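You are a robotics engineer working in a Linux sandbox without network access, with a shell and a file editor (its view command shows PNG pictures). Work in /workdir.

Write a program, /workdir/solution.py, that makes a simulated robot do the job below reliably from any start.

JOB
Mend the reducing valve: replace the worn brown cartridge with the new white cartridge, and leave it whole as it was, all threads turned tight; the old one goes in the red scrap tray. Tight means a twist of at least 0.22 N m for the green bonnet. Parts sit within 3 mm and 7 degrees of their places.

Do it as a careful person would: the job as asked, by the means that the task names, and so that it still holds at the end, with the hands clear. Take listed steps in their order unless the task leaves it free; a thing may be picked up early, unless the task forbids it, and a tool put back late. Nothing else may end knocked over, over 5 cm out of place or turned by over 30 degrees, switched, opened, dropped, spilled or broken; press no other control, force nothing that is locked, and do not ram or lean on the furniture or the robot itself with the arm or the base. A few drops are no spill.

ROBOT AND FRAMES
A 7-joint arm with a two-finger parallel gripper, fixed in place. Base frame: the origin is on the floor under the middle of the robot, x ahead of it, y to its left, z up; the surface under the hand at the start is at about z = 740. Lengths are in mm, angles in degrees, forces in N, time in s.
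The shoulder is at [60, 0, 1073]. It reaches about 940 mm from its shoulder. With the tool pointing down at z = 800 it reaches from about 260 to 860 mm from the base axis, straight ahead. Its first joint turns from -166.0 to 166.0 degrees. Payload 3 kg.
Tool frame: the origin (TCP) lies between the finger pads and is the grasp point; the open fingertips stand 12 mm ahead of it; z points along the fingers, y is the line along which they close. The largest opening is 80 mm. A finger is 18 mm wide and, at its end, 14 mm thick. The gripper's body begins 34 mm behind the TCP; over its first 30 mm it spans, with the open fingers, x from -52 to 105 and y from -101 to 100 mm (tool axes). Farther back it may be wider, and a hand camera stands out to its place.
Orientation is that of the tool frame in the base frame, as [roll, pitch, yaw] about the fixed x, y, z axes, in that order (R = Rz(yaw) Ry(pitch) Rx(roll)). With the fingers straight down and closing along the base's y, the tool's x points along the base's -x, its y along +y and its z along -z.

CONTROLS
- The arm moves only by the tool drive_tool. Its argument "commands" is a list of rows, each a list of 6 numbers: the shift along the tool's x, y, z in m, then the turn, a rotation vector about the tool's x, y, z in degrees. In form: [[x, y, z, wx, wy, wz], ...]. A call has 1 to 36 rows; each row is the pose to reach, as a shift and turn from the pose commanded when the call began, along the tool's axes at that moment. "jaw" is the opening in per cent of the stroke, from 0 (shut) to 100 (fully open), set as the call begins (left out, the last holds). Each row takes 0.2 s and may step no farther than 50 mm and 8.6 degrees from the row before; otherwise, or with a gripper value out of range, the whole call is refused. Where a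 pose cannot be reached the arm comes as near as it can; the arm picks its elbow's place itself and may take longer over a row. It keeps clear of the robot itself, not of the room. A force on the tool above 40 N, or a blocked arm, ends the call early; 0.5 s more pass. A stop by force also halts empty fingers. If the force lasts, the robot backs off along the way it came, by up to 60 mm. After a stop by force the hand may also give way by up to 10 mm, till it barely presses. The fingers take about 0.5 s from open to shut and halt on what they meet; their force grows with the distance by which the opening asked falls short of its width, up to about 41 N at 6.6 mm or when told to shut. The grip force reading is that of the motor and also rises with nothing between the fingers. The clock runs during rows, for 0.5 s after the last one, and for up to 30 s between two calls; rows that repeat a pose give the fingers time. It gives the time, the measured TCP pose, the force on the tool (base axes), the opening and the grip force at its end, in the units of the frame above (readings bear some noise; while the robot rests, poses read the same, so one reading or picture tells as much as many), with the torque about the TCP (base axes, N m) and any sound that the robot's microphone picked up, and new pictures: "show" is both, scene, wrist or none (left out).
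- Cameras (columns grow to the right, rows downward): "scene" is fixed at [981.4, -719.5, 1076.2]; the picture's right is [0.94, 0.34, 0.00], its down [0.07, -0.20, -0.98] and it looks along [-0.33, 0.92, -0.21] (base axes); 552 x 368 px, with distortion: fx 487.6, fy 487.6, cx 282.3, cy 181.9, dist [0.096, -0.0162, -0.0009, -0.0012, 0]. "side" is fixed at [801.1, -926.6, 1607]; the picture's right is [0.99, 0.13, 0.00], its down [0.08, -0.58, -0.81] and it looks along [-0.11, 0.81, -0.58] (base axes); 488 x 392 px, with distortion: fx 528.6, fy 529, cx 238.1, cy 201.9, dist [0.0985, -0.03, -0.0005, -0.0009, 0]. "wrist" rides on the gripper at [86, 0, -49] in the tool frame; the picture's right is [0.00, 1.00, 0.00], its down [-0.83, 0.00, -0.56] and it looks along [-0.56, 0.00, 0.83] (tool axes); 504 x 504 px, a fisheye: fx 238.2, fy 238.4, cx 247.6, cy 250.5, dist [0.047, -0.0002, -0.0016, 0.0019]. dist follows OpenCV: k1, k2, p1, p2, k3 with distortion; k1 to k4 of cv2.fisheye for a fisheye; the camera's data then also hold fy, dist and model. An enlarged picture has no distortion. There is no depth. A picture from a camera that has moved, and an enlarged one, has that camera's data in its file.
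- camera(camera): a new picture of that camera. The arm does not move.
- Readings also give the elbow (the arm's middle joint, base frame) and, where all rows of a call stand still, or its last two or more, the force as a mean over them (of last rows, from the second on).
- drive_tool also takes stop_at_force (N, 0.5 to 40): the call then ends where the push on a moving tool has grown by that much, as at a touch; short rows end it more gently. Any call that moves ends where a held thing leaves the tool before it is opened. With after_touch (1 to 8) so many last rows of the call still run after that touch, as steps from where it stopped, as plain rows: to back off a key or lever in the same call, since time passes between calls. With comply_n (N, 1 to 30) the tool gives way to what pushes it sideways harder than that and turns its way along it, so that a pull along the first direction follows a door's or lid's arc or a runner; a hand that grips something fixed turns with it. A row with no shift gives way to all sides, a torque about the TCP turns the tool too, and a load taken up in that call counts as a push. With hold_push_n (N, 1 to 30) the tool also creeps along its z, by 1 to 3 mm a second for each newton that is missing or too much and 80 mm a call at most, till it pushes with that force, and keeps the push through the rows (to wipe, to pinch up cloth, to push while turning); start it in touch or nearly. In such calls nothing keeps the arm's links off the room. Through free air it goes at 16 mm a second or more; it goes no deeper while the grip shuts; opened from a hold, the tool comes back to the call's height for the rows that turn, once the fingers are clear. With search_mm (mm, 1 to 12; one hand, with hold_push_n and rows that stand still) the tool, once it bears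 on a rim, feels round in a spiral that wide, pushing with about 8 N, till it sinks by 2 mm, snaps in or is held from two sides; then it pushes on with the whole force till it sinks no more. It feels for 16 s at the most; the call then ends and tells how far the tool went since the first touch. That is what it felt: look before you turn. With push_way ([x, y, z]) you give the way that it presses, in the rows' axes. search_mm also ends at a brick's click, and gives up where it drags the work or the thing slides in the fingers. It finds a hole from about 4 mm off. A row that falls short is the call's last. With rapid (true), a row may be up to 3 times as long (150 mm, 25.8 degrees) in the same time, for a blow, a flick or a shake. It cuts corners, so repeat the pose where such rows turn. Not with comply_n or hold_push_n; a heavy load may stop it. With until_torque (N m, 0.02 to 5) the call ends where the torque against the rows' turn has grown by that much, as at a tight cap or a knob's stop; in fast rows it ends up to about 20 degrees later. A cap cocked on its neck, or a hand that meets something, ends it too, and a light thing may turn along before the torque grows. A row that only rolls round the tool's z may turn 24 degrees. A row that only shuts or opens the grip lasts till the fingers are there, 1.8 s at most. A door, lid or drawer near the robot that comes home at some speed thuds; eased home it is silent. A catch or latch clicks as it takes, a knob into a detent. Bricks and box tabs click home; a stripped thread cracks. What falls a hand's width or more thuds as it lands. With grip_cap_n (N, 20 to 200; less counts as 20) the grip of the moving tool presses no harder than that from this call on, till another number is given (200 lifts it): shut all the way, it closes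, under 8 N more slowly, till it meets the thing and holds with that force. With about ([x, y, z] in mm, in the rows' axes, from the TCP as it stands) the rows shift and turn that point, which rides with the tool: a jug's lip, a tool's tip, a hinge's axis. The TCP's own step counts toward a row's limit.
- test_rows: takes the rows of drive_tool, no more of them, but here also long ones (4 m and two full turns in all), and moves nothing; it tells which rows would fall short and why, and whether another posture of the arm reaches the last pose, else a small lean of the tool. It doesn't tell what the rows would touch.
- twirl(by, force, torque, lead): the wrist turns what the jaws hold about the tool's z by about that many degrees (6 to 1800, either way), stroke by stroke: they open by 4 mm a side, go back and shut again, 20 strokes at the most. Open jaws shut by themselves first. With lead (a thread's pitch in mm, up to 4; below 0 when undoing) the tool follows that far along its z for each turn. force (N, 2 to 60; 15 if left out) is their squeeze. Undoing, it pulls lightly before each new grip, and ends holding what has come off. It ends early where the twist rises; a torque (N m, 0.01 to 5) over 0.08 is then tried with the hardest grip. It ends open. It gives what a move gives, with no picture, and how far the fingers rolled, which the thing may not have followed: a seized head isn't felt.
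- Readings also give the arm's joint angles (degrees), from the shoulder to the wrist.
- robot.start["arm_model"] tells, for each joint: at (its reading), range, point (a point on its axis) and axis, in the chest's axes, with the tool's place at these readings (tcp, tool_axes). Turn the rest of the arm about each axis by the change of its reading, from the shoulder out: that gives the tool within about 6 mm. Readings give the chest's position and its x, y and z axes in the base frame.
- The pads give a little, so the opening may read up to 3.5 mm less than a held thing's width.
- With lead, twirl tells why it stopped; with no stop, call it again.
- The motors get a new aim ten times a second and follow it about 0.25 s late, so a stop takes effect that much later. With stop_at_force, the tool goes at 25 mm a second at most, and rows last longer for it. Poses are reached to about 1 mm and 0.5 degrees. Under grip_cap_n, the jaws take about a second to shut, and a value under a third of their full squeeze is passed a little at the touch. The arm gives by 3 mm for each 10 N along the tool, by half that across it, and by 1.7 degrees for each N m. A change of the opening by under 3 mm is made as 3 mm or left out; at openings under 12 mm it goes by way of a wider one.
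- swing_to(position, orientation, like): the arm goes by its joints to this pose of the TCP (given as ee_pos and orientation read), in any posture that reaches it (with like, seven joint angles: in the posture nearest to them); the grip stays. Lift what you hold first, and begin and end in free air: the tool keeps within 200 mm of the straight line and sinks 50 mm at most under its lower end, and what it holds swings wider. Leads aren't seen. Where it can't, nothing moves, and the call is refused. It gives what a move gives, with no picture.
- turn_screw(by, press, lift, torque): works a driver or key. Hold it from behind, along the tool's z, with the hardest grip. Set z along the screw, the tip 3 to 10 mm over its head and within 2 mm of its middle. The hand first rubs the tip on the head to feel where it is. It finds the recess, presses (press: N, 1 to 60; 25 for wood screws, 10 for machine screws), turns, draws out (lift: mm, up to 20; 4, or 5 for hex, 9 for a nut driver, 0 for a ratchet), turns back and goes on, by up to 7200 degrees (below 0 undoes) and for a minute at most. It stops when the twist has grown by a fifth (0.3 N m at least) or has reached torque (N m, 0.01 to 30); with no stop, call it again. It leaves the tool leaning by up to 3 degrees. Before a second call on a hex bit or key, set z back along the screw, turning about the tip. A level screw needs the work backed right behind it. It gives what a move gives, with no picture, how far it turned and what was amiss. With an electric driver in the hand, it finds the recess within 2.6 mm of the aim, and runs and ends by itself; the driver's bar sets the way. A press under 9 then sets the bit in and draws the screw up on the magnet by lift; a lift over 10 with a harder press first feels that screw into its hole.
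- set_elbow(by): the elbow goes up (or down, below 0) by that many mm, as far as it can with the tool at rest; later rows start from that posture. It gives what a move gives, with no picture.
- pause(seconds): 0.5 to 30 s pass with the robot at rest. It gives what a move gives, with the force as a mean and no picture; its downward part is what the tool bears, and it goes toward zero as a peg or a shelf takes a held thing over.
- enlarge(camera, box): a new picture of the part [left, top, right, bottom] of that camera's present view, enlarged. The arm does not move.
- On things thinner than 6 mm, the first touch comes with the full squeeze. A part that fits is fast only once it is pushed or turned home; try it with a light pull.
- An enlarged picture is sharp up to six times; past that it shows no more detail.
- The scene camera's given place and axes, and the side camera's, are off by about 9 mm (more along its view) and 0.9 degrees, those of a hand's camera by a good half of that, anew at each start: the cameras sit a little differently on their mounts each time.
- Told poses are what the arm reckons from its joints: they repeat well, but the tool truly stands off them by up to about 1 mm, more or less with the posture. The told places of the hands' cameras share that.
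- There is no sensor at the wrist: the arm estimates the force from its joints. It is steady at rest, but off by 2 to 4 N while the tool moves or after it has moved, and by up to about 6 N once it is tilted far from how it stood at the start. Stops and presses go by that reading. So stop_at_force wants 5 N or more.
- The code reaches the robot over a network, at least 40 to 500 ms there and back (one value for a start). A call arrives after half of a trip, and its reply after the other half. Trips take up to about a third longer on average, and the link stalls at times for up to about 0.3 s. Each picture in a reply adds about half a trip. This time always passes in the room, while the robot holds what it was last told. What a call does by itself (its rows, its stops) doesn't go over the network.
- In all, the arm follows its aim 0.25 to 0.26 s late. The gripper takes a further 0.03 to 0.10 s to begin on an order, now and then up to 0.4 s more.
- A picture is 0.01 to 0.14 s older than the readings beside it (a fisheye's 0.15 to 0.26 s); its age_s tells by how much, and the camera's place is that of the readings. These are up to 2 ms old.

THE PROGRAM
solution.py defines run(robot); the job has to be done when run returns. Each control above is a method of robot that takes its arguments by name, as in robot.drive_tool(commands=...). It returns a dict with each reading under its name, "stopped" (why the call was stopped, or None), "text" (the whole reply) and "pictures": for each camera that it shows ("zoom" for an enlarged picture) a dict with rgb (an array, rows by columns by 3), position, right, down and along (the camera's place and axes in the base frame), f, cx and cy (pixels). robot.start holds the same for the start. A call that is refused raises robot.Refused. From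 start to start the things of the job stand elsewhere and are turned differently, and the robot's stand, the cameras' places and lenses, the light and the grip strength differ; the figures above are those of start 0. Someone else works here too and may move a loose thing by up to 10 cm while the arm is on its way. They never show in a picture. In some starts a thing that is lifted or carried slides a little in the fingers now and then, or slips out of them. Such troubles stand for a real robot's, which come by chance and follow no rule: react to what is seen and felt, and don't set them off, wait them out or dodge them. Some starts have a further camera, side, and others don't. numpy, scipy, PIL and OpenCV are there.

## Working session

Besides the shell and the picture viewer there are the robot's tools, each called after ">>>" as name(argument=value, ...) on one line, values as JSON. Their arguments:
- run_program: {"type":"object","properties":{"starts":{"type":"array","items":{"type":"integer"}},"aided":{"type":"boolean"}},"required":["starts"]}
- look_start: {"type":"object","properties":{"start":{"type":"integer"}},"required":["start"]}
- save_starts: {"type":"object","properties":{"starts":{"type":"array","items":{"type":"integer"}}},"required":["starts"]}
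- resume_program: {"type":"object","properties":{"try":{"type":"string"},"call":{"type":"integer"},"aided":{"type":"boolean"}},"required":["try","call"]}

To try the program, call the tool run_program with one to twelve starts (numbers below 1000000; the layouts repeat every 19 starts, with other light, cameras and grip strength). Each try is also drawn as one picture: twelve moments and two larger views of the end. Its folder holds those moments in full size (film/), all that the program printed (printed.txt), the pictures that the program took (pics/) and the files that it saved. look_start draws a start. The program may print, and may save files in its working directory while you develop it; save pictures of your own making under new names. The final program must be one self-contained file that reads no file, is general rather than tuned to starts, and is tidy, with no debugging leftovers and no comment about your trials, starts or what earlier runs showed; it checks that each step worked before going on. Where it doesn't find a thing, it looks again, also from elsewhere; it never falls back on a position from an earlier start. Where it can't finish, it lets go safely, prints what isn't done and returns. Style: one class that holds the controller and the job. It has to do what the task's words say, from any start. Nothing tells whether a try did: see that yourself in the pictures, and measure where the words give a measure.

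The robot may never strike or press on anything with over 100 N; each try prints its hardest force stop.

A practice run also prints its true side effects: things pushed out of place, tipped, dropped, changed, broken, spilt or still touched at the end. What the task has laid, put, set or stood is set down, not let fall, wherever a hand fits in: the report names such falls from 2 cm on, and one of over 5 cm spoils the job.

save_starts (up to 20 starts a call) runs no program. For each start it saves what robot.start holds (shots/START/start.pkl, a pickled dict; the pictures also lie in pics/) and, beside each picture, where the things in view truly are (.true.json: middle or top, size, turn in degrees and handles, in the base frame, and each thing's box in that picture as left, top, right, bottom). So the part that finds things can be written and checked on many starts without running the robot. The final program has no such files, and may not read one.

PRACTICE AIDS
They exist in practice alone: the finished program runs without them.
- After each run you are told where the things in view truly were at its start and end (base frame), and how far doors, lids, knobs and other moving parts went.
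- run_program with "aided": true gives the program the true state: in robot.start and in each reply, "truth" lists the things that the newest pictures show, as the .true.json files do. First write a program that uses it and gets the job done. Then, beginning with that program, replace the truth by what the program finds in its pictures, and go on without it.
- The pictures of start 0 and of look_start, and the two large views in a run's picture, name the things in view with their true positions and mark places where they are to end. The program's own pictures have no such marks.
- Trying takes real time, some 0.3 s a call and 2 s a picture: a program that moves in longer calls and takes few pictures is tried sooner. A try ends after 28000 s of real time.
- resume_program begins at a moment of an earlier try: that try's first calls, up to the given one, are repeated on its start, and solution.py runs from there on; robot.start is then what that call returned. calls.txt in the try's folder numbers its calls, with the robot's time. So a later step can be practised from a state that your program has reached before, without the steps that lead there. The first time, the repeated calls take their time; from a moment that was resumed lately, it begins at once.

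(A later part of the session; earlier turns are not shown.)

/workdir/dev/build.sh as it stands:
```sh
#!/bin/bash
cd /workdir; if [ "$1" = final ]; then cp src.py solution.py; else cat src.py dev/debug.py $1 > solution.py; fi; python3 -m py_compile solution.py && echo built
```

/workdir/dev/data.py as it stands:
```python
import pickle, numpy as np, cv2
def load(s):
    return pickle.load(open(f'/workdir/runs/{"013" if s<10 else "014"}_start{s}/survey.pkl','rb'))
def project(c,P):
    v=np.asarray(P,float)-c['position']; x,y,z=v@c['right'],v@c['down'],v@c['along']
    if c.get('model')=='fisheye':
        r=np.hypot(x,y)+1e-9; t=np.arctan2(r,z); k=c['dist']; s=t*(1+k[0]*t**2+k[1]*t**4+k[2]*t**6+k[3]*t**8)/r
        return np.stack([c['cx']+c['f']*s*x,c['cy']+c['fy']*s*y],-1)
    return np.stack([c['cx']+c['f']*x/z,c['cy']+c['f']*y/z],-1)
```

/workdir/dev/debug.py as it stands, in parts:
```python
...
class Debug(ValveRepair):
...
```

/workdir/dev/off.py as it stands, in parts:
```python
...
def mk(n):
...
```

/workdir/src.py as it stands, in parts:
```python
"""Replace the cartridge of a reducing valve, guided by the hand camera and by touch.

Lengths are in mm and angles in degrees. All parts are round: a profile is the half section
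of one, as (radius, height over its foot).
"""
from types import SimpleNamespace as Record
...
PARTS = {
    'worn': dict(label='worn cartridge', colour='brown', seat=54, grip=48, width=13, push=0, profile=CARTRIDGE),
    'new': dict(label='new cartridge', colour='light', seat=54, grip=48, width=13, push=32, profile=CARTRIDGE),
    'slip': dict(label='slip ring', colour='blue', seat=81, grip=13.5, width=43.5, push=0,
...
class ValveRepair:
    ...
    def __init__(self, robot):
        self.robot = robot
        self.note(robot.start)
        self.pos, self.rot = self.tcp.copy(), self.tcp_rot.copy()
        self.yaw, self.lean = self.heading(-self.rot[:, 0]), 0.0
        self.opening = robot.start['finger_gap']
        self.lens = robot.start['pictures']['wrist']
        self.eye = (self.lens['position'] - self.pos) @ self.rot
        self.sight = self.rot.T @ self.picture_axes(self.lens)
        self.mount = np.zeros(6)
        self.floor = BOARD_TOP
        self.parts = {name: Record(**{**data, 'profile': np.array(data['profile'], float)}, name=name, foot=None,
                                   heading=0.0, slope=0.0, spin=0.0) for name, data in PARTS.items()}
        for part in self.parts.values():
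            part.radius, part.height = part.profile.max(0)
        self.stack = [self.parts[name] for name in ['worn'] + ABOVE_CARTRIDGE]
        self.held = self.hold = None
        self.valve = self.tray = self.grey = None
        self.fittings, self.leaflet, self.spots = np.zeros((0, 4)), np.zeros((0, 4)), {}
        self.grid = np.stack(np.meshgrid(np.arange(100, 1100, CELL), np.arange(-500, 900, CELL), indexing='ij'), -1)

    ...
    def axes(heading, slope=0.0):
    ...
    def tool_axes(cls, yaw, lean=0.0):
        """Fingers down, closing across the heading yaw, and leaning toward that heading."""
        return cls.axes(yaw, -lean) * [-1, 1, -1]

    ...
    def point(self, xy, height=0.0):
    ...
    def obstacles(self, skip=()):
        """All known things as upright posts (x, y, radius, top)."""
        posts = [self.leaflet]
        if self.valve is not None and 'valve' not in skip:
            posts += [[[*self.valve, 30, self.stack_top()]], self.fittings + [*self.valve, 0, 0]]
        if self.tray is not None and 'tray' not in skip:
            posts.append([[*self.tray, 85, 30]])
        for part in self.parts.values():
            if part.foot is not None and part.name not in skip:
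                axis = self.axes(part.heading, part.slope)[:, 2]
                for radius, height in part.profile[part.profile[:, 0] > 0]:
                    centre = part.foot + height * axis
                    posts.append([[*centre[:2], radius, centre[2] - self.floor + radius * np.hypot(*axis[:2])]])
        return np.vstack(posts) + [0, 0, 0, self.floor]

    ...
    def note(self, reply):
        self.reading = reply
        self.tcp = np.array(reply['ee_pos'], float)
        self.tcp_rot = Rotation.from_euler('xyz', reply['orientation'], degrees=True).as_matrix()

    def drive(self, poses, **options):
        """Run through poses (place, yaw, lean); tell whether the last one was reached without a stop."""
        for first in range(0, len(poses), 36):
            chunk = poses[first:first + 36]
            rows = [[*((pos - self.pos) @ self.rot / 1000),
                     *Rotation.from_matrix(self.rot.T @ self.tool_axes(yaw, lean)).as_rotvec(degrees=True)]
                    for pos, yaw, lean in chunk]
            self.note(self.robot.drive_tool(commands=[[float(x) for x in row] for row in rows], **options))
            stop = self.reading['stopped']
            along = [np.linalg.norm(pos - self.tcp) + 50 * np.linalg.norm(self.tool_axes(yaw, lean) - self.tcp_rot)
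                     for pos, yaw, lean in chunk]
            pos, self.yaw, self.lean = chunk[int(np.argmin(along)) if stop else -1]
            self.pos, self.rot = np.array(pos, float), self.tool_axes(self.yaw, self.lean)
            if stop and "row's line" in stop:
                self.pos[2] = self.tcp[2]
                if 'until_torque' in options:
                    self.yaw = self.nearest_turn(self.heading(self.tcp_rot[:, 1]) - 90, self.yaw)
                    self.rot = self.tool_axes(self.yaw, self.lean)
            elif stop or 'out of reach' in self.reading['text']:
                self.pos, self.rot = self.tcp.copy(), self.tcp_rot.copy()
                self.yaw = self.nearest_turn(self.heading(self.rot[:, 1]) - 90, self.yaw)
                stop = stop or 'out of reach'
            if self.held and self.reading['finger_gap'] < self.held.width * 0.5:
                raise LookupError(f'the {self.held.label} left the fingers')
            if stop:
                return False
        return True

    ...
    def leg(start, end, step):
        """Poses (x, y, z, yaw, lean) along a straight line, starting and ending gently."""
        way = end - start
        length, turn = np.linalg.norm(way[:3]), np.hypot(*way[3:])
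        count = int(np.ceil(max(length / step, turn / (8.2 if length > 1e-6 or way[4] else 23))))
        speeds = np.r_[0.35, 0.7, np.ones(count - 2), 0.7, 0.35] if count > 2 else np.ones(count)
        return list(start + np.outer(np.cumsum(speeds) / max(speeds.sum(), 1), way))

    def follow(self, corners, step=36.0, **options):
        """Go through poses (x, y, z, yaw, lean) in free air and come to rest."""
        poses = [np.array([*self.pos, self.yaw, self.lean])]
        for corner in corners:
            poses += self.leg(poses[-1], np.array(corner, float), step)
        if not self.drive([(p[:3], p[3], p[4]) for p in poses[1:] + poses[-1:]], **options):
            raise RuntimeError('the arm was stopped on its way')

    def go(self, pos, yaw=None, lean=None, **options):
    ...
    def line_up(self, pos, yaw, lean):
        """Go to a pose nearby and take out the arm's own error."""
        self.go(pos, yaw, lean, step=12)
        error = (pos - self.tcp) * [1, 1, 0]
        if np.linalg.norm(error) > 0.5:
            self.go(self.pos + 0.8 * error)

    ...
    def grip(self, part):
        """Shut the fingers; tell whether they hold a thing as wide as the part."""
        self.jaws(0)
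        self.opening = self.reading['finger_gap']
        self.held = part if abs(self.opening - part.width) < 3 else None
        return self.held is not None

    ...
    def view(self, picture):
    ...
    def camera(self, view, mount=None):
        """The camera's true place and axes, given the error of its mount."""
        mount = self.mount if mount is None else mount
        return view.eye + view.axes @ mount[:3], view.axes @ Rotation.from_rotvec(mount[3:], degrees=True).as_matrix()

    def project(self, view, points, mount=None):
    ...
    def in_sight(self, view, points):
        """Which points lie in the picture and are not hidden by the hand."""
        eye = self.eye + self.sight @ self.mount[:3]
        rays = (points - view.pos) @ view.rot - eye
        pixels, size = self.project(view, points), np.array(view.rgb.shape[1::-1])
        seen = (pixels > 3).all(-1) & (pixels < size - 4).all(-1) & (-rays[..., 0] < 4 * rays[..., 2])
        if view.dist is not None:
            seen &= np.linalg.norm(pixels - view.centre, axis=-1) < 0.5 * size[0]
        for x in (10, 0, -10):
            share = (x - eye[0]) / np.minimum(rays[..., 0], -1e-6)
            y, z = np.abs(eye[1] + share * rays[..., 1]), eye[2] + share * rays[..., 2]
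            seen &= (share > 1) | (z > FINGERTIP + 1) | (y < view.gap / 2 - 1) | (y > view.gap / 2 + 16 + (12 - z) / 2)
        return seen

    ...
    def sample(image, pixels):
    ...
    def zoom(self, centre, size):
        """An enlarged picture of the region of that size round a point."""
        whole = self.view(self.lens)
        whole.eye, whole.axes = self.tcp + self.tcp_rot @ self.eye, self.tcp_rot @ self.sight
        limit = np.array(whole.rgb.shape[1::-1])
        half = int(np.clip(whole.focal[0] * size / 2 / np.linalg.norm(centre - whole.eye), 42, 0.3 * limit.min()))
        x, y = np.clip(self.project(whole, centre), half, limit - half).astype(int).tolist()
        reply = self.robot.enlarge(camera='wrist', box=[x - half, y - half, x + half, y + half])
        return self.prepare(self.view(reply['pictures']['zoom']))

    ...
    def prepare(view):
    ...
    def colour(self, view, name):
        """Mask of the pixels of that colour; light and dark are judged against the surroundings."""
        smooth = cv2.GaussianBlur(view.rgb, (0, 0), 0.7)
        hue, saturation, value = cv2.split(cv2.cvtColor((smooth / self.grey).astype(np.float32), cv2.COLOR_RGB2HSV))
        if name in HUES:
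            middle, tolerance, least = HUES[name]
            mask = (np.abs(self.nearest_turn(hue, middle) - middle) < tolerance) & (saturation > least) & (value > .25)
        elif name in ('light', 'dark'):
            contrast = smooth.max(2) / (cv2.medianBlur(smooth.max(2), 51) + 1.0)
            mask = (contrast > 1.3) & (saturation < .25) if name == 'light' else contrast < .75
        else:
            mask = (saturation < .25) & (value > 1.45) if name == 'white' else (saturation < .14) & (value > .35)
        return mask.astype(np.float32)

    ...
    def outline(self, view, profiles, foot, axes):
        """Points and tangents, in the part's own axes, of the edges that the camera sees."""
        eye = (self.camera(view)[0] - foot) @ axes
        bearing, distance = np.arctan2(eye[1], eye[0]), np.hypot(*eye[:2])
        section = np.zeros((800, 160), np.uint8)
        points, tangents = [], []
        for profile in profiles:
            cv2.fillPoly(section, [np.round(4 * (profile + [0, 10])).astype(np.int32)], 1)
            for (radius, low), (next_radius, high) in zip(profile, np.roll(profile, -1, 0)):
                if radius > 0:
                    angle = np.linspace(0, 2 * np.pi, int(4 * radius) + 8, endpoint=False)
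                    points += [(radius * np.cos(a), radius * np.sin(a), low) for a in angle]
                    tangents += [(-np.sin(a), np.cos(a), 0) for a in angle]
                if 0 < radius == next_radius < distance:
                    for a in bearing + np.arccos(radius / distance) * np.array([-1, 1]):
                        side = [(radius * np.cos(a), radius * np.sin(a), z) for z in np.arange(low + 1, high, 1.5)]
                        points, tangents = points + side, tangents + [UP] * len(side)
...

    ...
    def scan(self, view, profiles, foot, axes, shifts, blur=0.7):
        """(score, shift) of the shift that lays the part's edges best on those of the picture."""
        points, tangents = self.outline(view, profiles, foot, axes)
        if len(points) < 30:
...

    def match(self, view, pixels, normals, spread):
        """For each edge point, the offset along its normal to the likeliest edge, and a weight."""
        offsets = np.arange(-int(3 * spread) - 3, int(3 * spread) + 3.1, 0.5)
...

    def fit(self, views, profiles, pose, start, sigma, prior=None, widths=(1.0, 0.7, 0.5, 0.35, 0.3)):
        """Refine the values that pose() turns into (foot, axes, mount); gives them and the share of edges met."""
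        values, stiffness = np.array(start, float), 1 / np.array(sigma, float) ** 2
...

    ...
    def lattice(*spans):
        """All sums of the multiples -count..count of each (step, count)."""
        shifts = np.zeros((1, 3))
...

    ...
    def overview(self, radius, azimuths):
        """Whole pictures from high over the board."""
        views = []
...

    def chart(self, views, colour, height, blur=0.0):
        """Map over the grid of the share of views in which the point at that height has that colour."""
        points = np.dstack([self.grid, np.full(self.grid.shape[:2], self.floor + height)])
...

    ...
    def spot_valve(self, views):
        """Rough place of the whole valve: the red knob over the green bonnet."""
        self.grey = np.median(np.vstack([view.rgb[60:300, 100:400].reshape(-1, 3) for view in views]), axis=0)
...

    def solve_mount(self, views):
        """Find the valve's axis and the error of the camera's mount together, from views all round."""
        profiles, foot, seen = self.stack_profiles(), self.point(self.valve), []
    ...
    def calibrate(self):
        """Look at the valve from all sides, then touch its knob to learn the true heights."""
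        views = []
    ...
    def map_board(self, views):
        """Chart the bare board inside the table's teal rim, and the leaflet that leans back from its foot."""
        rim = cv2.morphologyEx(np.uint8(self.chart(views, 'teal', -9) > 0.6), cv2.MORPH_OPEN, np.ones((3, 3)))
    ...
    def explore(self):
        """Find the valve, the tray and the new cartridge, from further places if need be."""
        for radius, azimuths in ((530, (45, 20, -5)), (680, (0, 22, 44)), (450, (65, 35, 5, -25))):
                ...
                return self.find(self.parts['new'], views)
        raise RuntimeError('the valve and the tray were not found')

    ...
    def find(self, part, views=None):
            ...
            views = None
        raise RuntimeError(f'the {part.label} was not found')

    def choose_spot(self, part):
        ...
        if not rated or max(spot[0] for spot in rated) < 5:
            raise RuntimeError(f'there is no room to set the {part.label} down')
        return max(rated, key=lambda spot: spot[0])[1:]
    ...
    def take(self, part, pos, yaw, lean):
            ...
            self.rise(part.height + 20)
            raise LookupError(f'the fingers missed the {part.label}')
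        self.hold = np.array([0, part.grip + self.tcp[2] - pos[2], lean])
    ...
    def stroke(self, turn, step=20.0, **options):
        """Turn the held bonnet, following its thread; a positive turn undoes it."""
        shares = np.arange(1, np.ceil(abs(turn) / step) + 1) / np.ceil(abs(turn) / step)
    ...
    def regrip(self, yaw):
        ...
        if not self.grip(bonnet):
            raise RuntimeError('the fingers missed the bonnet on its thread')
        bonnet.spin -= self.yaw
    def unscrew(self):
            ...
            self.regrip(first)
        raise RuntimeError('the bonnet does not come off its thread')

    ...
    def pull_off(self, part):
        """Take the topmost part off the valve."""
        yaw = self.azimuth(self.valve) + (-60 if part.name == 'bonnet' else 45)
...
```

>>> run_program(starts=[1,3,0], aided=true)

```text
start 1: the program ran to its end; ended at 672 s after 451 calls; force stops 0; side effects: rv spring is still touched; picture: runs/024_start1/film.png
truly, at the start (base frame, mm): reducing valve body middle [755.0, 218.0, 788.0], turned -78.0 degrees; white cartridge middle [812.0, 2.0, 775.0], turned -155.0 degrees; yellow scale ring middle [755.0, 218.0, 898.0], turned -78.0 degrees; green bonnet middle [755.0, 218.0, 864.0], turned -78.0 degrees; red setting knob middle [755.0, 218.0, 913.0], turned -78.0 degrees; red scrap tray top [553.0, 427.0, 753.0], turned -45.0 degrees
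truly, at the end (base frame, mm): reducing valve body middle [755.0, 218.0, 788.0], turned -78.0 degrees; white cartridge middle [812.0, 2.0, 775.0], turned -155.0 degrees; blue slip ring middle [755.0, 218.0, 835.0], turned -78.0 degrees; steel spring middle [757.0, 51.0, 823.0], turned -30.0 degrees; brass spring cup middle [640.0, 130.0, 759.0], turned -118.0 degrees; yellow scale ring middle [579.0, 280.0, 753.0], turned -59.0 degrees; green bonnet middle [400.0, 415.0, 798.0], turned -136.0 degrees; red setting knob middle [610.0, 220.0, 759.0], turned -133.0 degrees; worn brown cartridge middle [755.0, 218.0, 829.0], turned -78.0 degrees; red scrap tray top [553.0, 427.0, 753.0], turned -45.0 degrees; grey kitting board middle [811.0, 302.0, 744.0], turned -45.0 degrees; red scrap tray middle [553.0, 427.0, 764.0], turned -45.0 degrees

start 3: the program ran to its end; ended at 372 s after 203 calls; force stops 0; side effects: none; picture: runs/024_start3/film.png
truly, at the start (base frame, mm): reducing valve body middle [585.0, 192.0, 788.0], turned -32.0 degrees; white cartridge middle [730.0, -27.0, 775.0], turned -2.0 degrees; yellow scale ring middle [585.0, 192.0, 898.0], turned -32.0 degrees; green bonnet middle [585.0, 192.0, 864.0], turned -32.0 degrees; red setting knob middle [585.0, 192.0, 913.0], turned -32.0 degrees; red scrap tray top [440.0, 388.0, 753.0], turned -47.0 degrees; red scrap tray middle [440.0, 388.0, 764.0], turned -47.0 degrees; leaflet middle [673.0, 510.0, 882.0], turned -47.0 degrees
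truly, at the end (base frame, mm): reducing valve body middle [584.0, 192.0, 788.0], turned -32.0 degrees; white cartridge middle [730.0, -27.0, 775.0], turned -2.0 degrees; blue slip ring middle [584.0, 191.0, 835.0], turned -32.0 degrees; steel spring middle [584.0, 192.0, 853.0], turned -33.0 degrees; brass spring cup middle [584.0, 192.0, 875.0], turned -33.0 degrees; yellow scale ring middle [776.0, 205.0, 753.0], turned -49.0 degrees; green bonnet middle [599.0, 339.0, 798.0], turned -107.0 degrees; red setting knob middle [761.0, 99.0, 759.0], turned -167.0 degrees; worn brown cartridge middle [584.0, 192.0, 829.0], turned -32.0 degrees; red scrap tray top [440.0, 387.0, 753.0], turned -47.0 degrees; grey kitting board middle [694.0, 255.0, 744.0], turned -47.0 degrees; red scrap tray middle [440.0, 387.0, 764.0], turned -47.0 degrees; leaflet middle [673.0, 510.0, 882.0], turned -47.0 degrees

start 0: the program ran to its end; ended at 512 s after 367 calls; force stops 0; side effects: rv spring is still touched; picture: runs/024_start0/film.png
truly, at the start (base frame, mm): reducing valve body middle [762.0, 157.0, 788.0], turned -39.0 degrees; white cartridge middle [910.0, -138.0, 775.0], turned -7.0 degrees; yellow scale ring middle [762.0, 157.0, 898.0], turned -39.0 degrees; green bonnet middle [762.0, 157.0, 864.0], turned -39.0 degrees; red setting knob middle [762.0, 157.0, 913.0], turned -39.0 degrees; red scrap tray top [547.0, 301.0, 753.0], turned -45.0 degrees; red scrap tray middle [547.0, 301.0, 764.0], turned -45.0 degrees
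truly, at the end (base frame, mm): reducing valve body middle [762.0, 156.0, 788.0], turned -39.0 degrees; white cartridge middle [911.0, -138.0, 775.0], turned -7.0 degrees; blue slip ring middle [762.0, 156.0, 835.0], turned -39.0 degrees; steel spring middle [761.0, 157.0, 861.0], turned -40.0 degrees; brass spring cup middle [839.0, 208.0, 760.0], turned -104.0 degrees; yellow scale ring middle [625.0, 84.0, 753.0], turned -68.0 degrees; green bonnet middle [773.0, -21.0, 798.0], turned -138.0 degrees; red setting knob middle [700.0, 23.0, 759.0], turned -19.0 degrees; worn brown cartridge middle [762.0, 156.0, 829.0], turned -39.0 degrees; red scrap tray top [547.0, 301.0, 753.0], turned -45.0 degrees; grey kitting board middle [806.0, 179.0, 744.0], turned -45.0 degrees; leaflet middle [776.0, 433.0, 882.0], turned -44.0 degrees; red scrap tray middle [547.0, 301.0, 764.0], turned -45.0 degrees
```

```bash
cd /workdir && for s in 1 3 0; do grep -h 'RES\|Error' runs/024_start$s/log.txt | sed -E 's/ +/ /g; s/^ ?[0-9]+ [0-9]+ RES//; s/, /,/; s/left /L/; s/ -> z 0 tilt 0/ ok/; s/ tilt /t/g; s/ z / z/g' | awk '{printf "%s;", $0} NR%4==0{print ""}' | cut -c1-260; echo; done
```

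```text
 scale touch (1.2,0) L0.2 ok; scale touch (0,1.2) L0.2 ok; scale touch (-2,0) L7.4 ok; scale touch (0,-2) L7.9 ok;
 scale touch (2.7,0) L7.8 ok; scale touch (0,2.7) L7.6 ok; scale drop (1.2,0) L10.5 ok; scale drop (0,1.2) L10.5 ok;
 scale drop (-2,0) L10.3 ok; scale drop (0,-2) L10.2 ok; scale drop (2.7,0) L10.7 ok; scale drop (0,2.7) L10.5 ok;
 cup touch (1.2,0) L-0.8 ok; cup touch (0,1.2) L-0.4 ok; cup touch (-2,0) L4.3 -> z-2t12 | pinch90 z-2t12 | pinch0 z-2t12; cup touch (0,-2) L3.0 ok;
 cup touch (2.7,0) L2.4 -> z-4t18 | pinch90 z0t0 | pinch0 z0t0; cup touch (0,2.7) L5.5 -> z-3t14 | pinch90 z-3t13 | pinch0 z0t0; cup drop (1.2,0) L7.2 ok; cup drop (0,1.2) L7.4 ok;
 cup drop (-2,0) L7.5 -> z-3t15 | pinch90 z-2t12 | pinch0 z0t0; cup drop (0,-2) L7.2 -> z-3t14 | pinch90 z-3t14 | pinch0 z0t0; cup drop (2.7,0) L7.6 -> z-5t20 | pinch90 z-3t13 | pinch0 z-3t13; cup drop (0,2.7) L7.0 -> z-2t14 | pinch90 z0t0 | pinch0 z0t0;
 spring touch (1.2,0) L-0.3 ok; spring touch (0,1.2) L-0.2 ok; spring touch (-2,0) L0.0 ok; spring touch (0,-2) L-0.2 ok;
 spring touch (2.7,0) L18.6 ok; spring touch (0,2.7) L19.3 -> z8t30 | pinch90 z5t33 | pinch0 z5t33;451 672 !! in set_down RuntimeError the spring found no level ground;451 672 !! in take_off RuntimeError the spring found no level ground;
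 raise RuntimeError(f'the {part.label} found no level ground');RuntimeError: the spring found no level ground;

 scale touch (1.2,0) L7.1 ok; scale touch (0,1.2) L7.1 ok; scale touch (-2,0) L5.9 ok; scale touch (0,-2) L7.2 ok;
 scale touch (2.7,0) L8.2 ok; scale touch (0,2.7) L9.5 ok; scale drop (1.2,0) L10.7 ok; scale drop (0,1.2) L10.4 ok;
 scale drop (-2,0) L10.3 ok; scale drop (0,-2) L10.7 ok; scale drop (2.7,0) L10.4 ok; scale drop (0,2.7) L10.5 -> z-4t17 | pinch90 z0t0 | pinch0 z0t0;
TypeError: 'NoneType' object is not subscriptable;

 scale touch (1.2,0) L7.4 ok; scale touch (0,1.2) L0.2 ok; scale touch (-2,0) L8.4 ok; scale touch (0,-2) L9.5 -> z-2t17 | pinch90 z-1t16 | pinch0 z0t0;
 scale touch (2.7,0) L8.8 ok; scale touch (0,2.7) L0.0 ok; scale drop (1.2,0) L10.5 ok; scale drop (0,1.2) L10.6 ok;
 scale drop (-2,0) L10.6 ok; scale drop (0,-2) L10.8 ok; scale drop (2.7,0) L10.7 ok; scale drop (0,2.7) L10.3 ok;
 cup touch (1.2,0) L-0.1 ok; cup touch (0,1.2) L-0.6 ok; cup touch (-2,0) L5.8 ok; cup touch (0,-2) L6.3 ok;
 cup touch (2.7,0) L4.6 -> z-2t15 | pinch90 z0t0 | pinch0 z0t0; cup touch (0,2.7) L6.6 ok; cup drop (1.2,0) L7.1 ok; cup drop (0,1.2) L7.1 ok;
 cup drop (-2,0) L6.8 -> z-3t14 | pinch90 z0t0 | pinch0 z0t0; cup drop (0,-2) L7.2 -> z-3t15 | pinch90 z-3t15 | pinch0 z-3t13; cup drop (2.7,0) L7.5 -> z-128t135 | pinch90 z-127t135 | pinch0 z-127t135;AttributeError: 'NoneType' object has no attribute 'spin';
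```

```bash
cd /workdir
cat > dev/x5.py <<'EOF'
def run(robot):
    j=Debug(robot); j.go([450,0,1100],45)
    def test(pos,yaw,lean):
        mid=np.array([*pos[:2],pos[2]+100])
        poses=[(j.pos+(mid-j.pos)*t,j.yaw+(yaw-j.yaw)*t,lean*t) for t in (.25,.5,.75,1)]+[(pos,yaw,lean)]
        rows=[[*((p-j.pos)@j.rot/1000),*Rotation.from_matrix(j.rot.T@j.tool_axes(y,l)).as_rotvec(degrees=True)] for p,y,l in poses]
        return robot.test_rows(commands=[[float(x) for x in r] for r in rows])
    t=_t.time()
    for a in (([600,0,780],0,0),([980,0,780],0,0),([450,0,780],180,-60)):
        o=test(np.array(a[0],float),*a[1:]); print({k:v for k,v in o.items() if k!='pictures'},_t.time()-t)
    import pickle; R={}
    for r in (400,500,600,700,800):
        for lean in (-60,-30,30):
            for yaw in range(-90,211,30):
                R[r,lean,yaw]=test(np.array([60.+r,0,775]),yaw,lean)['text']
    pickle.dump(R,open('R.pkl','wb')); print(_t.time()-t)
EOF
dev/build.sh dev/x5.py
```

```text
built
```

>>> run_program(starts=[3], aided=true)

```text
start 3: the program ran to its end; ended at 51 s after 169 calls; force stops 0; side effects: none; picture: runs/025_start3/film.png
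truly, at the start (base frame, mm): reducing valve body middle [585.0, 192.0, 788.0], turned -32.0 degrees; white cartridge middle [730.0, -27.0, 775.0], turned -2.0 degrees; yellow scale ring middle [585.0, 192.0, 898.0], turned -32.0 degrees; green bonnet middle [585.0, 192.0, 864.0], turned -32.0 degrees; red setting knob middle [585.0, 192.0, 913.0], turned -32.0 degrees; red scrap tray top [440.0, 388.0, 753.0], turned -47.0 degrees; red scrap tray middle [440.0, 388.0, 764.0], turned -47.0 degrees; leaflet middle [673.0, 510.0, 882.0], turned -47.0 degrees
truly, at the end (base frame, mm): reducing valve body middle [585.0, 192.0, 788.0], turned -32.0 degrees; white cartridge middle [730.0, -27.0, 775.0], turned -2.0 degrees; yellow scale ring middle [585.0, 192.0, 898.0], turned -32.0 degrees; green bonnet middle [585.0, 192.0, 864.0], turned -32.0 degrees; red setting knob middle [585.0, 192.0, 913.0], turned -32.0 degrees; red scrap tray top [440.0, 388.0, 753.0], turned -47.0 degrees
he arm is stretched; short by 126.0 mm and 10.0 degrees; no clear posture reaches the last pose from here)', 'would fall short': 'row 4, 5 (row 4: the arm is stretched; short by 126.0 mm and 10.0 degrees; no clear posture reaches the last pose from here)', 'truth': [{'name': 'reducing valve body', 'centre': [585.0, 192.0, 788.0], 'size': [240.0, 120.0, 78.0], 'yaw': -32.0, 'tilt': 0, 'foot_top_z': [749.0, 827.0]}, {'name': 'white cartridge', 'centre': [730.0, -27.0, 775.0], 'size': [45.0, 45.0, 52.0], 'yaw': -2.0, 'tilt': 0, 'foot_top_z': [749.0, 801.0]}, {'name': 'yellow scale ring', 'centre': [585.0, 192.0, 898.0], 'size': [47.0, 47.0, 9.0], 'yaw': -32.0, 'tilt': 0, 'foot_top_z': [893.0, 902.0]}, {'name': 'green bonnet', 'centre': [585.0, 192.0, 864.0], 'size': [58.0, 58.0, 98.0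], 'yaw': -32.0, 'tilt': 0, 'foot_top_z': [815.0, 913.0]}, {'name': 'red setting knob', 'centre': [585.0, 192.0, 913.0], 'size': [34.0, 34.0, 20.0], 'yaw': -32.0, 'tilt': 0, 'foot_top_z': [903.0, 923.0]}, {'name': 'red scrap tray', 'top': [440.0, 388.0, 753.0], 'size': [120.0, 100.0], 'yaw': -47.0}]} 0.6945285797119141
{'stopped': None, 'text': 'would fall short: row 4, 5 (row 4: joint 5 at its end (1 is at the shoulder); short by 10.0 mm and 7.0 degrees; no clear posture reaches the last pose from here; it does with the tool turned by [8.0, 0.0, 13.0] degrees about the base axes)', 'would fall short': 'row 4, 5 (row 4: joint 5 at its end (1 is at the shoulder); short by 10.0 mm and 7.0 degrees; no clear posture reaches the last pose from here; it does with the tool turned by [8.0, 0.0, 13.0] degrees about the base axes)', 'truth': [{'name': 'reducing valve body', 'centre': [585.0, 192.0, 788.0], 'size': [240.0, 120.0, 78.0], 'yaw': -32.0, 'tilt': 0, 'foot_top_z': [749.0, 827.0]}, {'name': 'white cartridge', 'centre': [730.0, -27.0, 775.0], 'size': [45.0, 45.0, 52.0], 'yaw': -2.0, 'tilt': 0, 'foot_top_z': [749.0, 801.0]}, {'name': 'yellow scale ring', 'centre': [585.0, 192.0, 898.0], 'size': [47.0, 47.0, 9.0], 'yaw': -32.0, 'tilt': 0, 'foot_top_z': [893.0, 902.0]}, {'name': 'green bonnet', 'centre': [585.0, 192.0, 864.0], 'size': [58.0, 58.0, 98.0], 'yaw': -32.0, 'tilt': 0, 'foot_top_z': [815.0, 913.0]}, {'name': 'red setting knob', 'centre': [585.0, 192.0, 913.0], 'size': [34.0, 34.0, 20.0], 'yaw': -32.0, 'tilt': 0, 'foot_top_z': [903.0, 923.0]}, {'name': 'red scrap tray', 'top': [440.0, 388.0, 753.0], 'size': [120.0, 100.0], 'yaw': -47.0}]} 1.1048729419708252
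51.681352376937866
```

```bash
cd /workdir && head -c 150 runs/025_start3/printed.txt; echo; python3 - <<'EOF'
import pickle,re
R=pickle.load(open('runs/025_start3/R.pkl','rb'))
print('          ',' '.join('%5d'%y for y in range(-90,211,30)))
for lean in (-60,-30,30):
  for r in (400,500,600,700,800):
    out=[]
    for y in range(-90,211,30):
        t=R[r,lean,y]
        m=re.search(r'row \d: ([a-z0-9 ]*)',t)
        out.append('   ok' if not m else '%5s'%(m.group(1).replace('joint ','j').replace(' at its end ','').replace('the arm is ','')[:4]+('*' if 'no clear' not in t else '')))
    print('%4d %4d '%(lean,r),' '.join(out))
print(set(re.sub(r'[-\d.]+','N',t)[:110] for t in R.values()))
EOF
```

```text
{'stopped': None, 'text': 'every row is in reach', 'every row is in reach': '', 'truth': [{'name': 'reducing valve body', 'centre': [585.0, 192.0, 788
             -90   -60   -30     0    30    60    90   120   150   180   210
 -60  400     ok    ok    ok    ok    ok    ok    ok    ok    ok    j5    ok
 -60  500     ok    ok    ok    ok    ok    ok    ok    ok    ok    j5    ok
 -60  600     ok    ok    ok  stre    ok    ok    ok    ok    ok    j5    ok
 -60  700     ok  stre  stre  stre  stre  stre    ok    ok    ok    j5    ok
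 -60  800   stre  stre  stre  stre  stre  stre  stre    ok    ok    ok    ok
 -30  400     ok    ok    ok    ok    ok    ok    ok    ok    ok    ok    ok
 -30  500     ok    ok    ok    ok    ok    ok    ok    ok    ok    ok    ok
 -30  600     ok    ok    ok    ok    ok    ok    ok    ok    ok    ok    ok
 -30  700     ok    ok    ok  stre    ok    ok    ok    ok    ok    ok    ok
 -30  800   stre  stre  stre  stre  stre  stre  stre    ok    ok    ok    ok
  30  400     ok    ok    ok    ok    ok    ok    ok    ok    ok    ok    ok
  30  500     ok    ok    ok    ok    ok    ok    ok    ok    ok    ok    ok
  30  600     ok    ok    ok    ok    ok    ok    ok    ok    ok    ok    ok
  30  700     ok    ok    ok    ok    ok    ok    ok    ok    ok  stre    ok
  30  800   stre    ok    ok    ok    ok    ok  stre  stre  stre  stre  stre
{'would fall short: row N (row N: the arm is stretched; short by N mm and N degrees; no clear posture reaches th', 'would fall short: row N (row N: joint N at its end (N is at the shoulder); short by N mm and N degrees; no cle', 'every row is in reach', 'would fall short: row N, N, N (row N: the arm is stretched; short by N mm and N degrees; no clear posture reac', 'would fall short: row N, N (row N: joint N at its end (N is at the shoulder); short by N mm and N degrees; no ', 'would fall short: row N, N (row N: the arm is stretched; short by N mm and N degrees; no clear posture reaches'}
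```

```bash
cd /workdir && cp src.py dev/src_v1.py && cat > /tmp/v.py <<'EOF'
import sys; sys.path[:0]=['/workdir','/workdir/dev']
from off import *
tiles=[]
for n in (3,4):
    d=load(n);T=d['T']; j=mk(n)
    j.reading={'finger_gap':0}; vs=[j.view(e['cam']) for e in d['D'][:3]]
    j.reading={'finger_gap':80}; cs=[j.prepare(j.view(e['cam'])) for e in d['D'][3:]]
    j.valve=j.spot_valve(vs); j.solve_mount([cs[1],cs[0],cs[3],cs[4]])
    A=j.axes(T['reducing valve body']['yaw'])
    u,v=np.meshgrid(np.arange(-130,130,1/3),np.arange(80,-80,-1/3))
    k=int(np.argmin([np.linalg.norm(x.eye[:2]-j.valve) for x in vs]))
    for h in (42,):
        P=j.point(j.valve,h)+np.dstack([u,v,0*u])@A.T
        im=j.sample(vs[k].rgb,j.project(vs[k],P)).copy()
        for a in range(-120,121,20): cv2.line(im,((a+130)*3,0),((a+130)*3,480),(255,255,255) if a else (255,0,0))
        for a in range(-60,61,20): cv2.line(im,(0,(80-a)*3),(780,(80-a)*3),(255,255,255) if a else (255,0,0))
        tiles.append(im); print((vs[k].eye-j.point(j.valve))@A)
cv2.imwrite('pics/m.png',np.hstack(tiles)[...,::-1])
EOF
python3 /tmp/v.py; ls runs/0{09,10,11,12}*/pics | head -40 | tr '\n' ' '
```

```text
[ -86.6 -115.6  418.7]
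[  50.6 -124.6  418.9]
runs/009_start3/pics: 224_zoom.json 224_zoom.png 225_side.json 225_side.png 229_wrist.json 229_wrist.png 230_zoom.json 230_zoom.png 237_wrist.json 237_wrist.png 238_zoom.json 238_zoom.png 240_wrist.json 240_wrist.png 241_zoom.json 241_zoom.png 244_wrist.json 244_wrist.png 245_zoom.json 245_zoom.png 250_wrist.json 250_wrist.png 251_zoom.json 251_zoom.png 257_wrist.json 257_wrist.png 258_zoom.json 258_zoom.png 260_wrist.json 260_wrist.png 261_zoom.json 261_zoom.png 264_wrist.json 264_wrist.png 265_zoom.json 265_zoom.png 270_wrist.json 270_wrist.png 271_zoom.json 
```

View /workdir/pics/m.png

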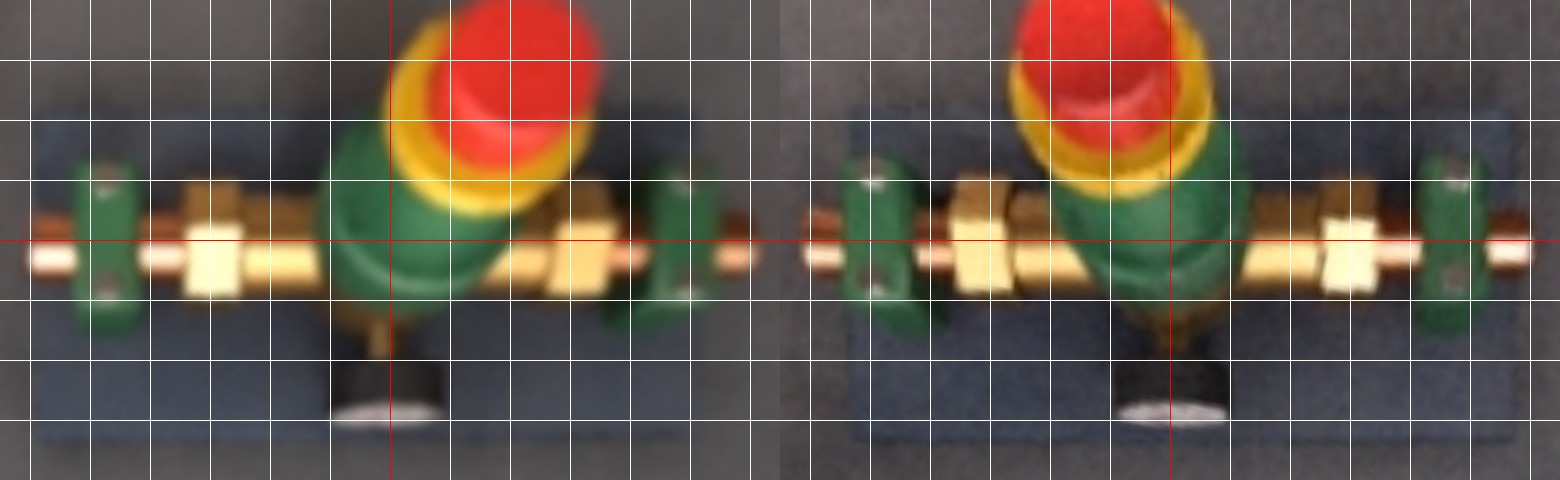

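```bash
cd /workdir && cat > /tmp/head.py <<'EOF'
"""Replace the cartridge of a reducing valve, guided by the hand camera and by touch.

Lengths are in mm and angles in degrees. All parts are round: a profile is the half section
of one, as (radius, height over its foot).
"""
from types import SimpleNamespace as Record

import cv2
import numpy as np
from scipy.spatial.transform import Rotation

BODY = [(0, 54), (15.4, 54), (15.4, 76.4), (17, 78), (22.4, 78), (24.1, 76.3), (24.1, 66), (27.8, 66),
        (27.8, 53), (0, 53)]
CARTRIDGE = [(0, 0), (13.5, 0), (15, 1.7), (15, 24), (22.5, 24), (22.5, 26.5), (14.5, 27), (14.5, 30.8),
             (13.3, 32), (7, 32), (7, 50.6), (5.5, 52), (0, 52)]
# seat: height of the foot over the board when fitted; entry: height over the seat from which it is
# guided; waist: where it is gripped, over its foot; width: the finger gap there; fit: how it holds.
PARTS = {
    'worn': dict(label='worn cartridge', colour='brown', seat=54, entry=18, waist=48, width=13, fit='push',
                 profile=CARTRIDGE),
    'new': dict(label='new cartridge', colour='light', seat=54, entry=18, waist=48, width=13, fit='push',
                profile=CARTRIDGE),
    'slip': dict(label='slip ring', colour='blue', seat=81, entry=7, waist=5, width=43.5, fit='loose',
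                 profile=[(15, 1), (16, 0), (22.4, 0), (22.4, 10), (16, 10), (15, 9)]),
    'spring': dict(label='spring', colour='light', seat=86, entry=5, waist=29, width=24, fit='loose',
                   profile=[(8.5, 0), (12, 0), (12, 35.3), (8.5, 35.3)]),
    'cup': dict(label='spring cup', colour='brass', seat=116, entry=2.5, waist=5, width=31.6, fit='loose',
                profile=[(0, 6), (12.7, 6), (12.7, 0), (16.4, 0), (16.4, 9.6), (14.9, 11.2), (7, 11.2), (7, 19.2),
                         (6, 20.2), (0, 20.2)]),
    'bonnet': dict(label='bonnet', colour='green', seat=66, entry=19, waist=68, width=43.2, fit='thread',
                   profile=[(0, 26), (24.5, 26), (24.5, 0), (29.1, 0), (29.1, 26.5), (27, 28.4), (22, 28.4), (22, 77),
                            (21.3, 78), (12, 78), (12, 85.5), (10.4, 87), (6, 87), (6, 96.7), (4.7, 98), (0, 98)]),
    'scale': dict(label='scale ring', colour='yellow', seat=144, entry=11, waist=4.5, width=45.3, fit='loose',
                  profile=[(12.5, 1.1), (13.6, 0), (23.5, 0), (23.5, 9), (13.6, 9), (12.5, 7.9)]),
    'knob': dict(label='setting knob', colour='red', seat=154, entry=6, waist=12, width=33, fit='push',
                 profile=[(0, 10), (6, 10), (6, 0), (17, 0), (17, 18), (15, 20), (0, 20)]),
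}
ABOVE_CARTRIDGE = ['slip', 'spring', 'cup', 'bonnet', 'scale', 'knob']
EITHER_WAY_UP = ('slip', 'spring', 'scale')
WOBBLY = ('spring', 'cup')  # these have play on the valve
PITCH, THREAD = 2.0, 8.0    # the bonnet's thread: advance per turn, and length
TWIST = 0.36                # N m, safely over the 0.22 that counts as tight
# The valve's plate, pipes, clamps and gauge as posts (along, across, radius, top).
FITTINGS = ([(u, v, 14, 10) for u in range(-110, 111, 20) for v in range(-50, 51, 20)]
            + [(u, 0, 19, 60) for u in range(-60, 61, 15)] + [(u, 0, 11, 52) for u in (-112, -80, 80, 112)]
            + [(u, v, 12, 60) for u in (-95, 95) for v in (-14, 0, 14)] + [(u, -50, 13, 60) for u in (-9, 0, 9)])
# colour: (hue, hue tolerance, least saturation)
HUES = {'red': (2, 14, .55), 'brown': (20, 12, .3), 'brass': (38, 14, .45), 'yellow': (48, 14, .55),
        'green': (140, 22, .33), 'teal': (180, 18, .17), 'blue': (220, 18, .45)}
# Points on the hand's hull in tool axes: its body, the box on its back, the camera, and the wrist.
HAND = ([(x, y, z) for x, z in ((-22, -34), (0, -34), (22, -34), (-31, -62), (31, -62)) for y in range(-102, 103, 17)]
        + [(-52, y, -58) for y in range(-60, 61, 20)]
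        + [(x, y, z) for x, z in ((50, -62), (68, -46), (86, -34), (105, -52)) for y in (-14, 14)]
        + [(r * np.cos(a), r * np.sin(a), z) for r, z in ((95, -112), (80, -180), (80, -260))
           for a in np.radians(range(0, 360, 20))])
LOOKOUTS = ((530, (45, 20, -5)), (680, (0, 22, 44)), (450, (65, 35, 5, -25)))   # distance and azimuths
BOARD_TOP = 749.0           # nominal; corrected by touch
SHOULDER = np.array([60.0, 0.0, 1073.0])
REACH = 780.0               # from the shoulder's axis, with the fingers straight down
FINGERTIP = 12.0
PLAY = 18.0                 # by which the fingers open beyond a part
CELL = 2.5                  # of the maps of the board
UP = np.array([0.0, 0.0, 1.0])


class ValveRepair:
    """Controller and job. A RuntimeError is a setback: the next step starts from the state it left."""

    def __init__(self, robot):
        self.robot = robot
        self.note(robot.start)
        self.pos, self.rot = self.tcp.copy(), self.tcp_rot.copy()
        self.yaw, self.lean = self.heading(-self.rot[:, 0]), 0.0
        self.opening = robot.start['finger_gap']
        self.lens = robot.start['pictures']['wrist']
        self.eye = (self.lens['position'] - self.pos) @ self.rot
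        self.sight = self.rot.T @ self.picture_axes(self.lens)
        self.mount = np.zeros(6)
        self.floor = BOARD_TOP
        self.parts = {name: Record(name=name, **data, foot=None, axis=UP, hint=None, missed=[])
                      for name, data in PARTS.items()}
        for part in self.parts.values():
            part.profile = np.array(part.profile, float)
            part.radius, part.height = part.profile.max(0)
            part.size = max(2 * part.radius, part.height)
        self.stack = [self.parts[name] for name in ['worn'] + ABOVE_CARTRIDGE]
        self.held = self.hold = None
        self.shaken, self.spring_offset = False, np.zeros(2)
        self.valve = self.tray = self.grey = self.table = self.room = self.first_views = None
        self.fittings, self.leaflet = np.zeros((0, 4)), np.zeros((0, 4))
        self.grid = np.stack(np.meshgrid(np.arange(100, 1100, CELL), np.arange(-500, 900, CELL), indexing='ij'), -1)

    # ---- geometry

    @staticmethod
    def axes(heading, slope=0.0):
        return Rotation.from_euler('ZY', [heading, slope], degrees=True).as_matrix()

    @classmethod
    def tool_axes(cls, yaw, lean=0.0):
        """Fingers down, closing across the heading yaw, and leaning toward that heading."""
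        return cls.axes(yaw, -lean) * [-1, 1, -1]

    @staticmethod
    def heading(vector):
        return float(np.degrees(np.arctan2(vector[1], vector[0])))

    @staticmethod
    def slope(axis):
        return float(np.degrees(np.arctan2(np.hypot(*axis[:2]), axis[2])))

    @staticmethod
    def nearest_turn(angle, reference):
        return reference + (angle - reference + 180) % 360 - 180

    @staticmethod
    def apart(place, other):
        return np.linalg.norm(place[..., :2] - other[..., :2], axis=-1)

    def frame(self, axis):
        return self.axes(self.heading(axis), self.slope(axis))

    def azimuth(self, place):
        return self.heading(place[:2] - SHOULDER[:2])

    def point(self, place, height=0.0):
        return np.array([place[0], place[1], self.floor + height])

    @staticmethod
    def underside(part, axis):
        """Height of the part's lowest point over its foot."""
        return (part.profile @ [-np.hypot(*axis[:2]), axis[2]]).min()

    def stack_top(self):
        return max([BODY[3][1]] + [part.seat + part.height for part in self.stack])

    def held_pose(self, pos, rot, hold):
        """Foot and axes of a part whose hold is (TCP off its axis, TCP over its foot, lean that stands it up)."""
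        axes = rot @ self.tool_axes(0, hold[2]).T
        return pos - axes @ [hold[0], 0, hold[1]], axes

    def carry_pose(self, ground, yaw, lean=None):
        """Place of the TCP, yaw and lean at which the held part rests on that point; upright if no lean is given."""
        lean = self.hold[2] if lean is None else lean
        foot, axes = self.held_pose(np.zeros(3), self.tool_axes(yaw, lean), self.hold)
        middle = foot + axes[:, 2] * self.held.height / 2
        return ground - [*middle[:2], foot[2] + self.underside(self.held, axes[:, 2])], yaw, lean

    # ---- room for the hand

    def obstacles(self, skip=None):
        """All known things as upright posts (x, y, radius, top)."""
        posts = [self.leaflet]
        if self.valve is not None:
            posts += [[[*self.valve, 30, self.stack_top()]], self.fittings + [*self.valve, 0, 0]]
        if self.tray is not None:
            posts.append([[*self.tray, 85, 30]])
        for part in self.parts.values():
            if part.foot is not None and part is not skip:
                for radius, height in part.profile[part.profile[:, 0] > 0]:
                    x, y, z = part.foot + height * part.axis
                    posts.append([[x, y, radius, z - self.floor + radius * np.hypot(*part.axis[:2])]])
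            elif part.hint is not None and part is not skip:
                posts.append([[*part.hint[:2], part.size / 2, part.hint[2] - self.floor + part.size / 2]])
        return np.vstack(posts) + [0, 0, 0, self.floor]

    def clearance(self, pos, yaw, lean, opening, posts, loaded=False):
        """Least gap between the posts and the hand, with its load, in that pose or above it."""
        fingers = [(x, side * (opening / 2 + out), z) for x in (-9, 9) for side in (-1, 1)
                   for out, z in ((0, 12), (14, 12), (24, -12))]
        rot = self.tool_axes(yaw, lean)
        points = pos + np.array(HAND + fingers) @ rot.T
        over_board = 4 * (points[:len(HAND), 2].min() - self.floor)
        if loaded:
            foot, axes = self.held_pose(pos, rot, self.hold)
            rim = [(r * x, r * y, z) for r, z in self.held.profile for x, y in ((1, 0), (0, 1), (-1, 0), (0, -1))]
            points = np.vstack([points, foot + np.array(rim) @ axes.T])
        posts = posts[self.apart(posts, pos) < posts[:, 2] + 150 + 4 * abs(lean)]
        beside = self.apart(points[:, None], posts) - posts[:, 2]
        return np.maximum(beside, points[:, 2:] - posts[:, 3]).min(initial=over_board)

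    def reachable(self, pos, yaw, lean):
        """Whether the wrist stays within the arm's length, there and a little above, and off its joints' ends."""
        way, turn = self.tool_axes(yaw, lean)[:, 2], yaw - self.azimuth(pos)
        wrists = pos - 210 * way - SHOULDER + [[0, 0, 0], [0, 0, 70]]
        length = np.hypot(np.linalg.norm(np.cross(wrists, way), axis=1) - 88, wrists @ way).max()
        return length < 700 and -95 <= turn <= (185 if lean > -40 else 160)

    def grasp_point(self, part, foot, axis, yaw, lean):
        """The TCP at the part's waist, drawn back until the fingertips clear what the part rests on."""
        waist, rot = foot + part.waist * axis, self.tool_axes(yaw, lean)
        tips = waist[2] + FINGERTIP * rot[2, 2] - 9 * abs(rot[2, 0])
        return waist + max(0, foot[2] + self.underside(part, axis) + 1.5 - tips) * rot[:, 2] / rot[2, 2]

    def best_grasp(self, part, foot, axis, posts, leans=(0, 15, -20, 28, -35, -50)):
        """(rating, place, yaw, lean) of the grasp with most room that leaves the part easiest to stand up."""
        azimuth, ways, best = self.azimuth(foot), [], (-np.inf, foot, self.yaw, 0.0)
        posts = posts[(posts[:, 3] > foot[2] + self.underside(part, axis) + 3)
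                      & (self.apart(posts, foot + axis * part.height / 2) > posts[:, 2] - 4)]
        square = [self.heading(axis) + turn for turn in (-360, -180, 0, 180)] if self.slope(axis) > 2 else []
        for yaw in [*(azimuth + np.arange(-90, 181, 15)), *square]:
            along, across, up = axis @ self.axes(yaw)
            slope = self.heading([up, along])
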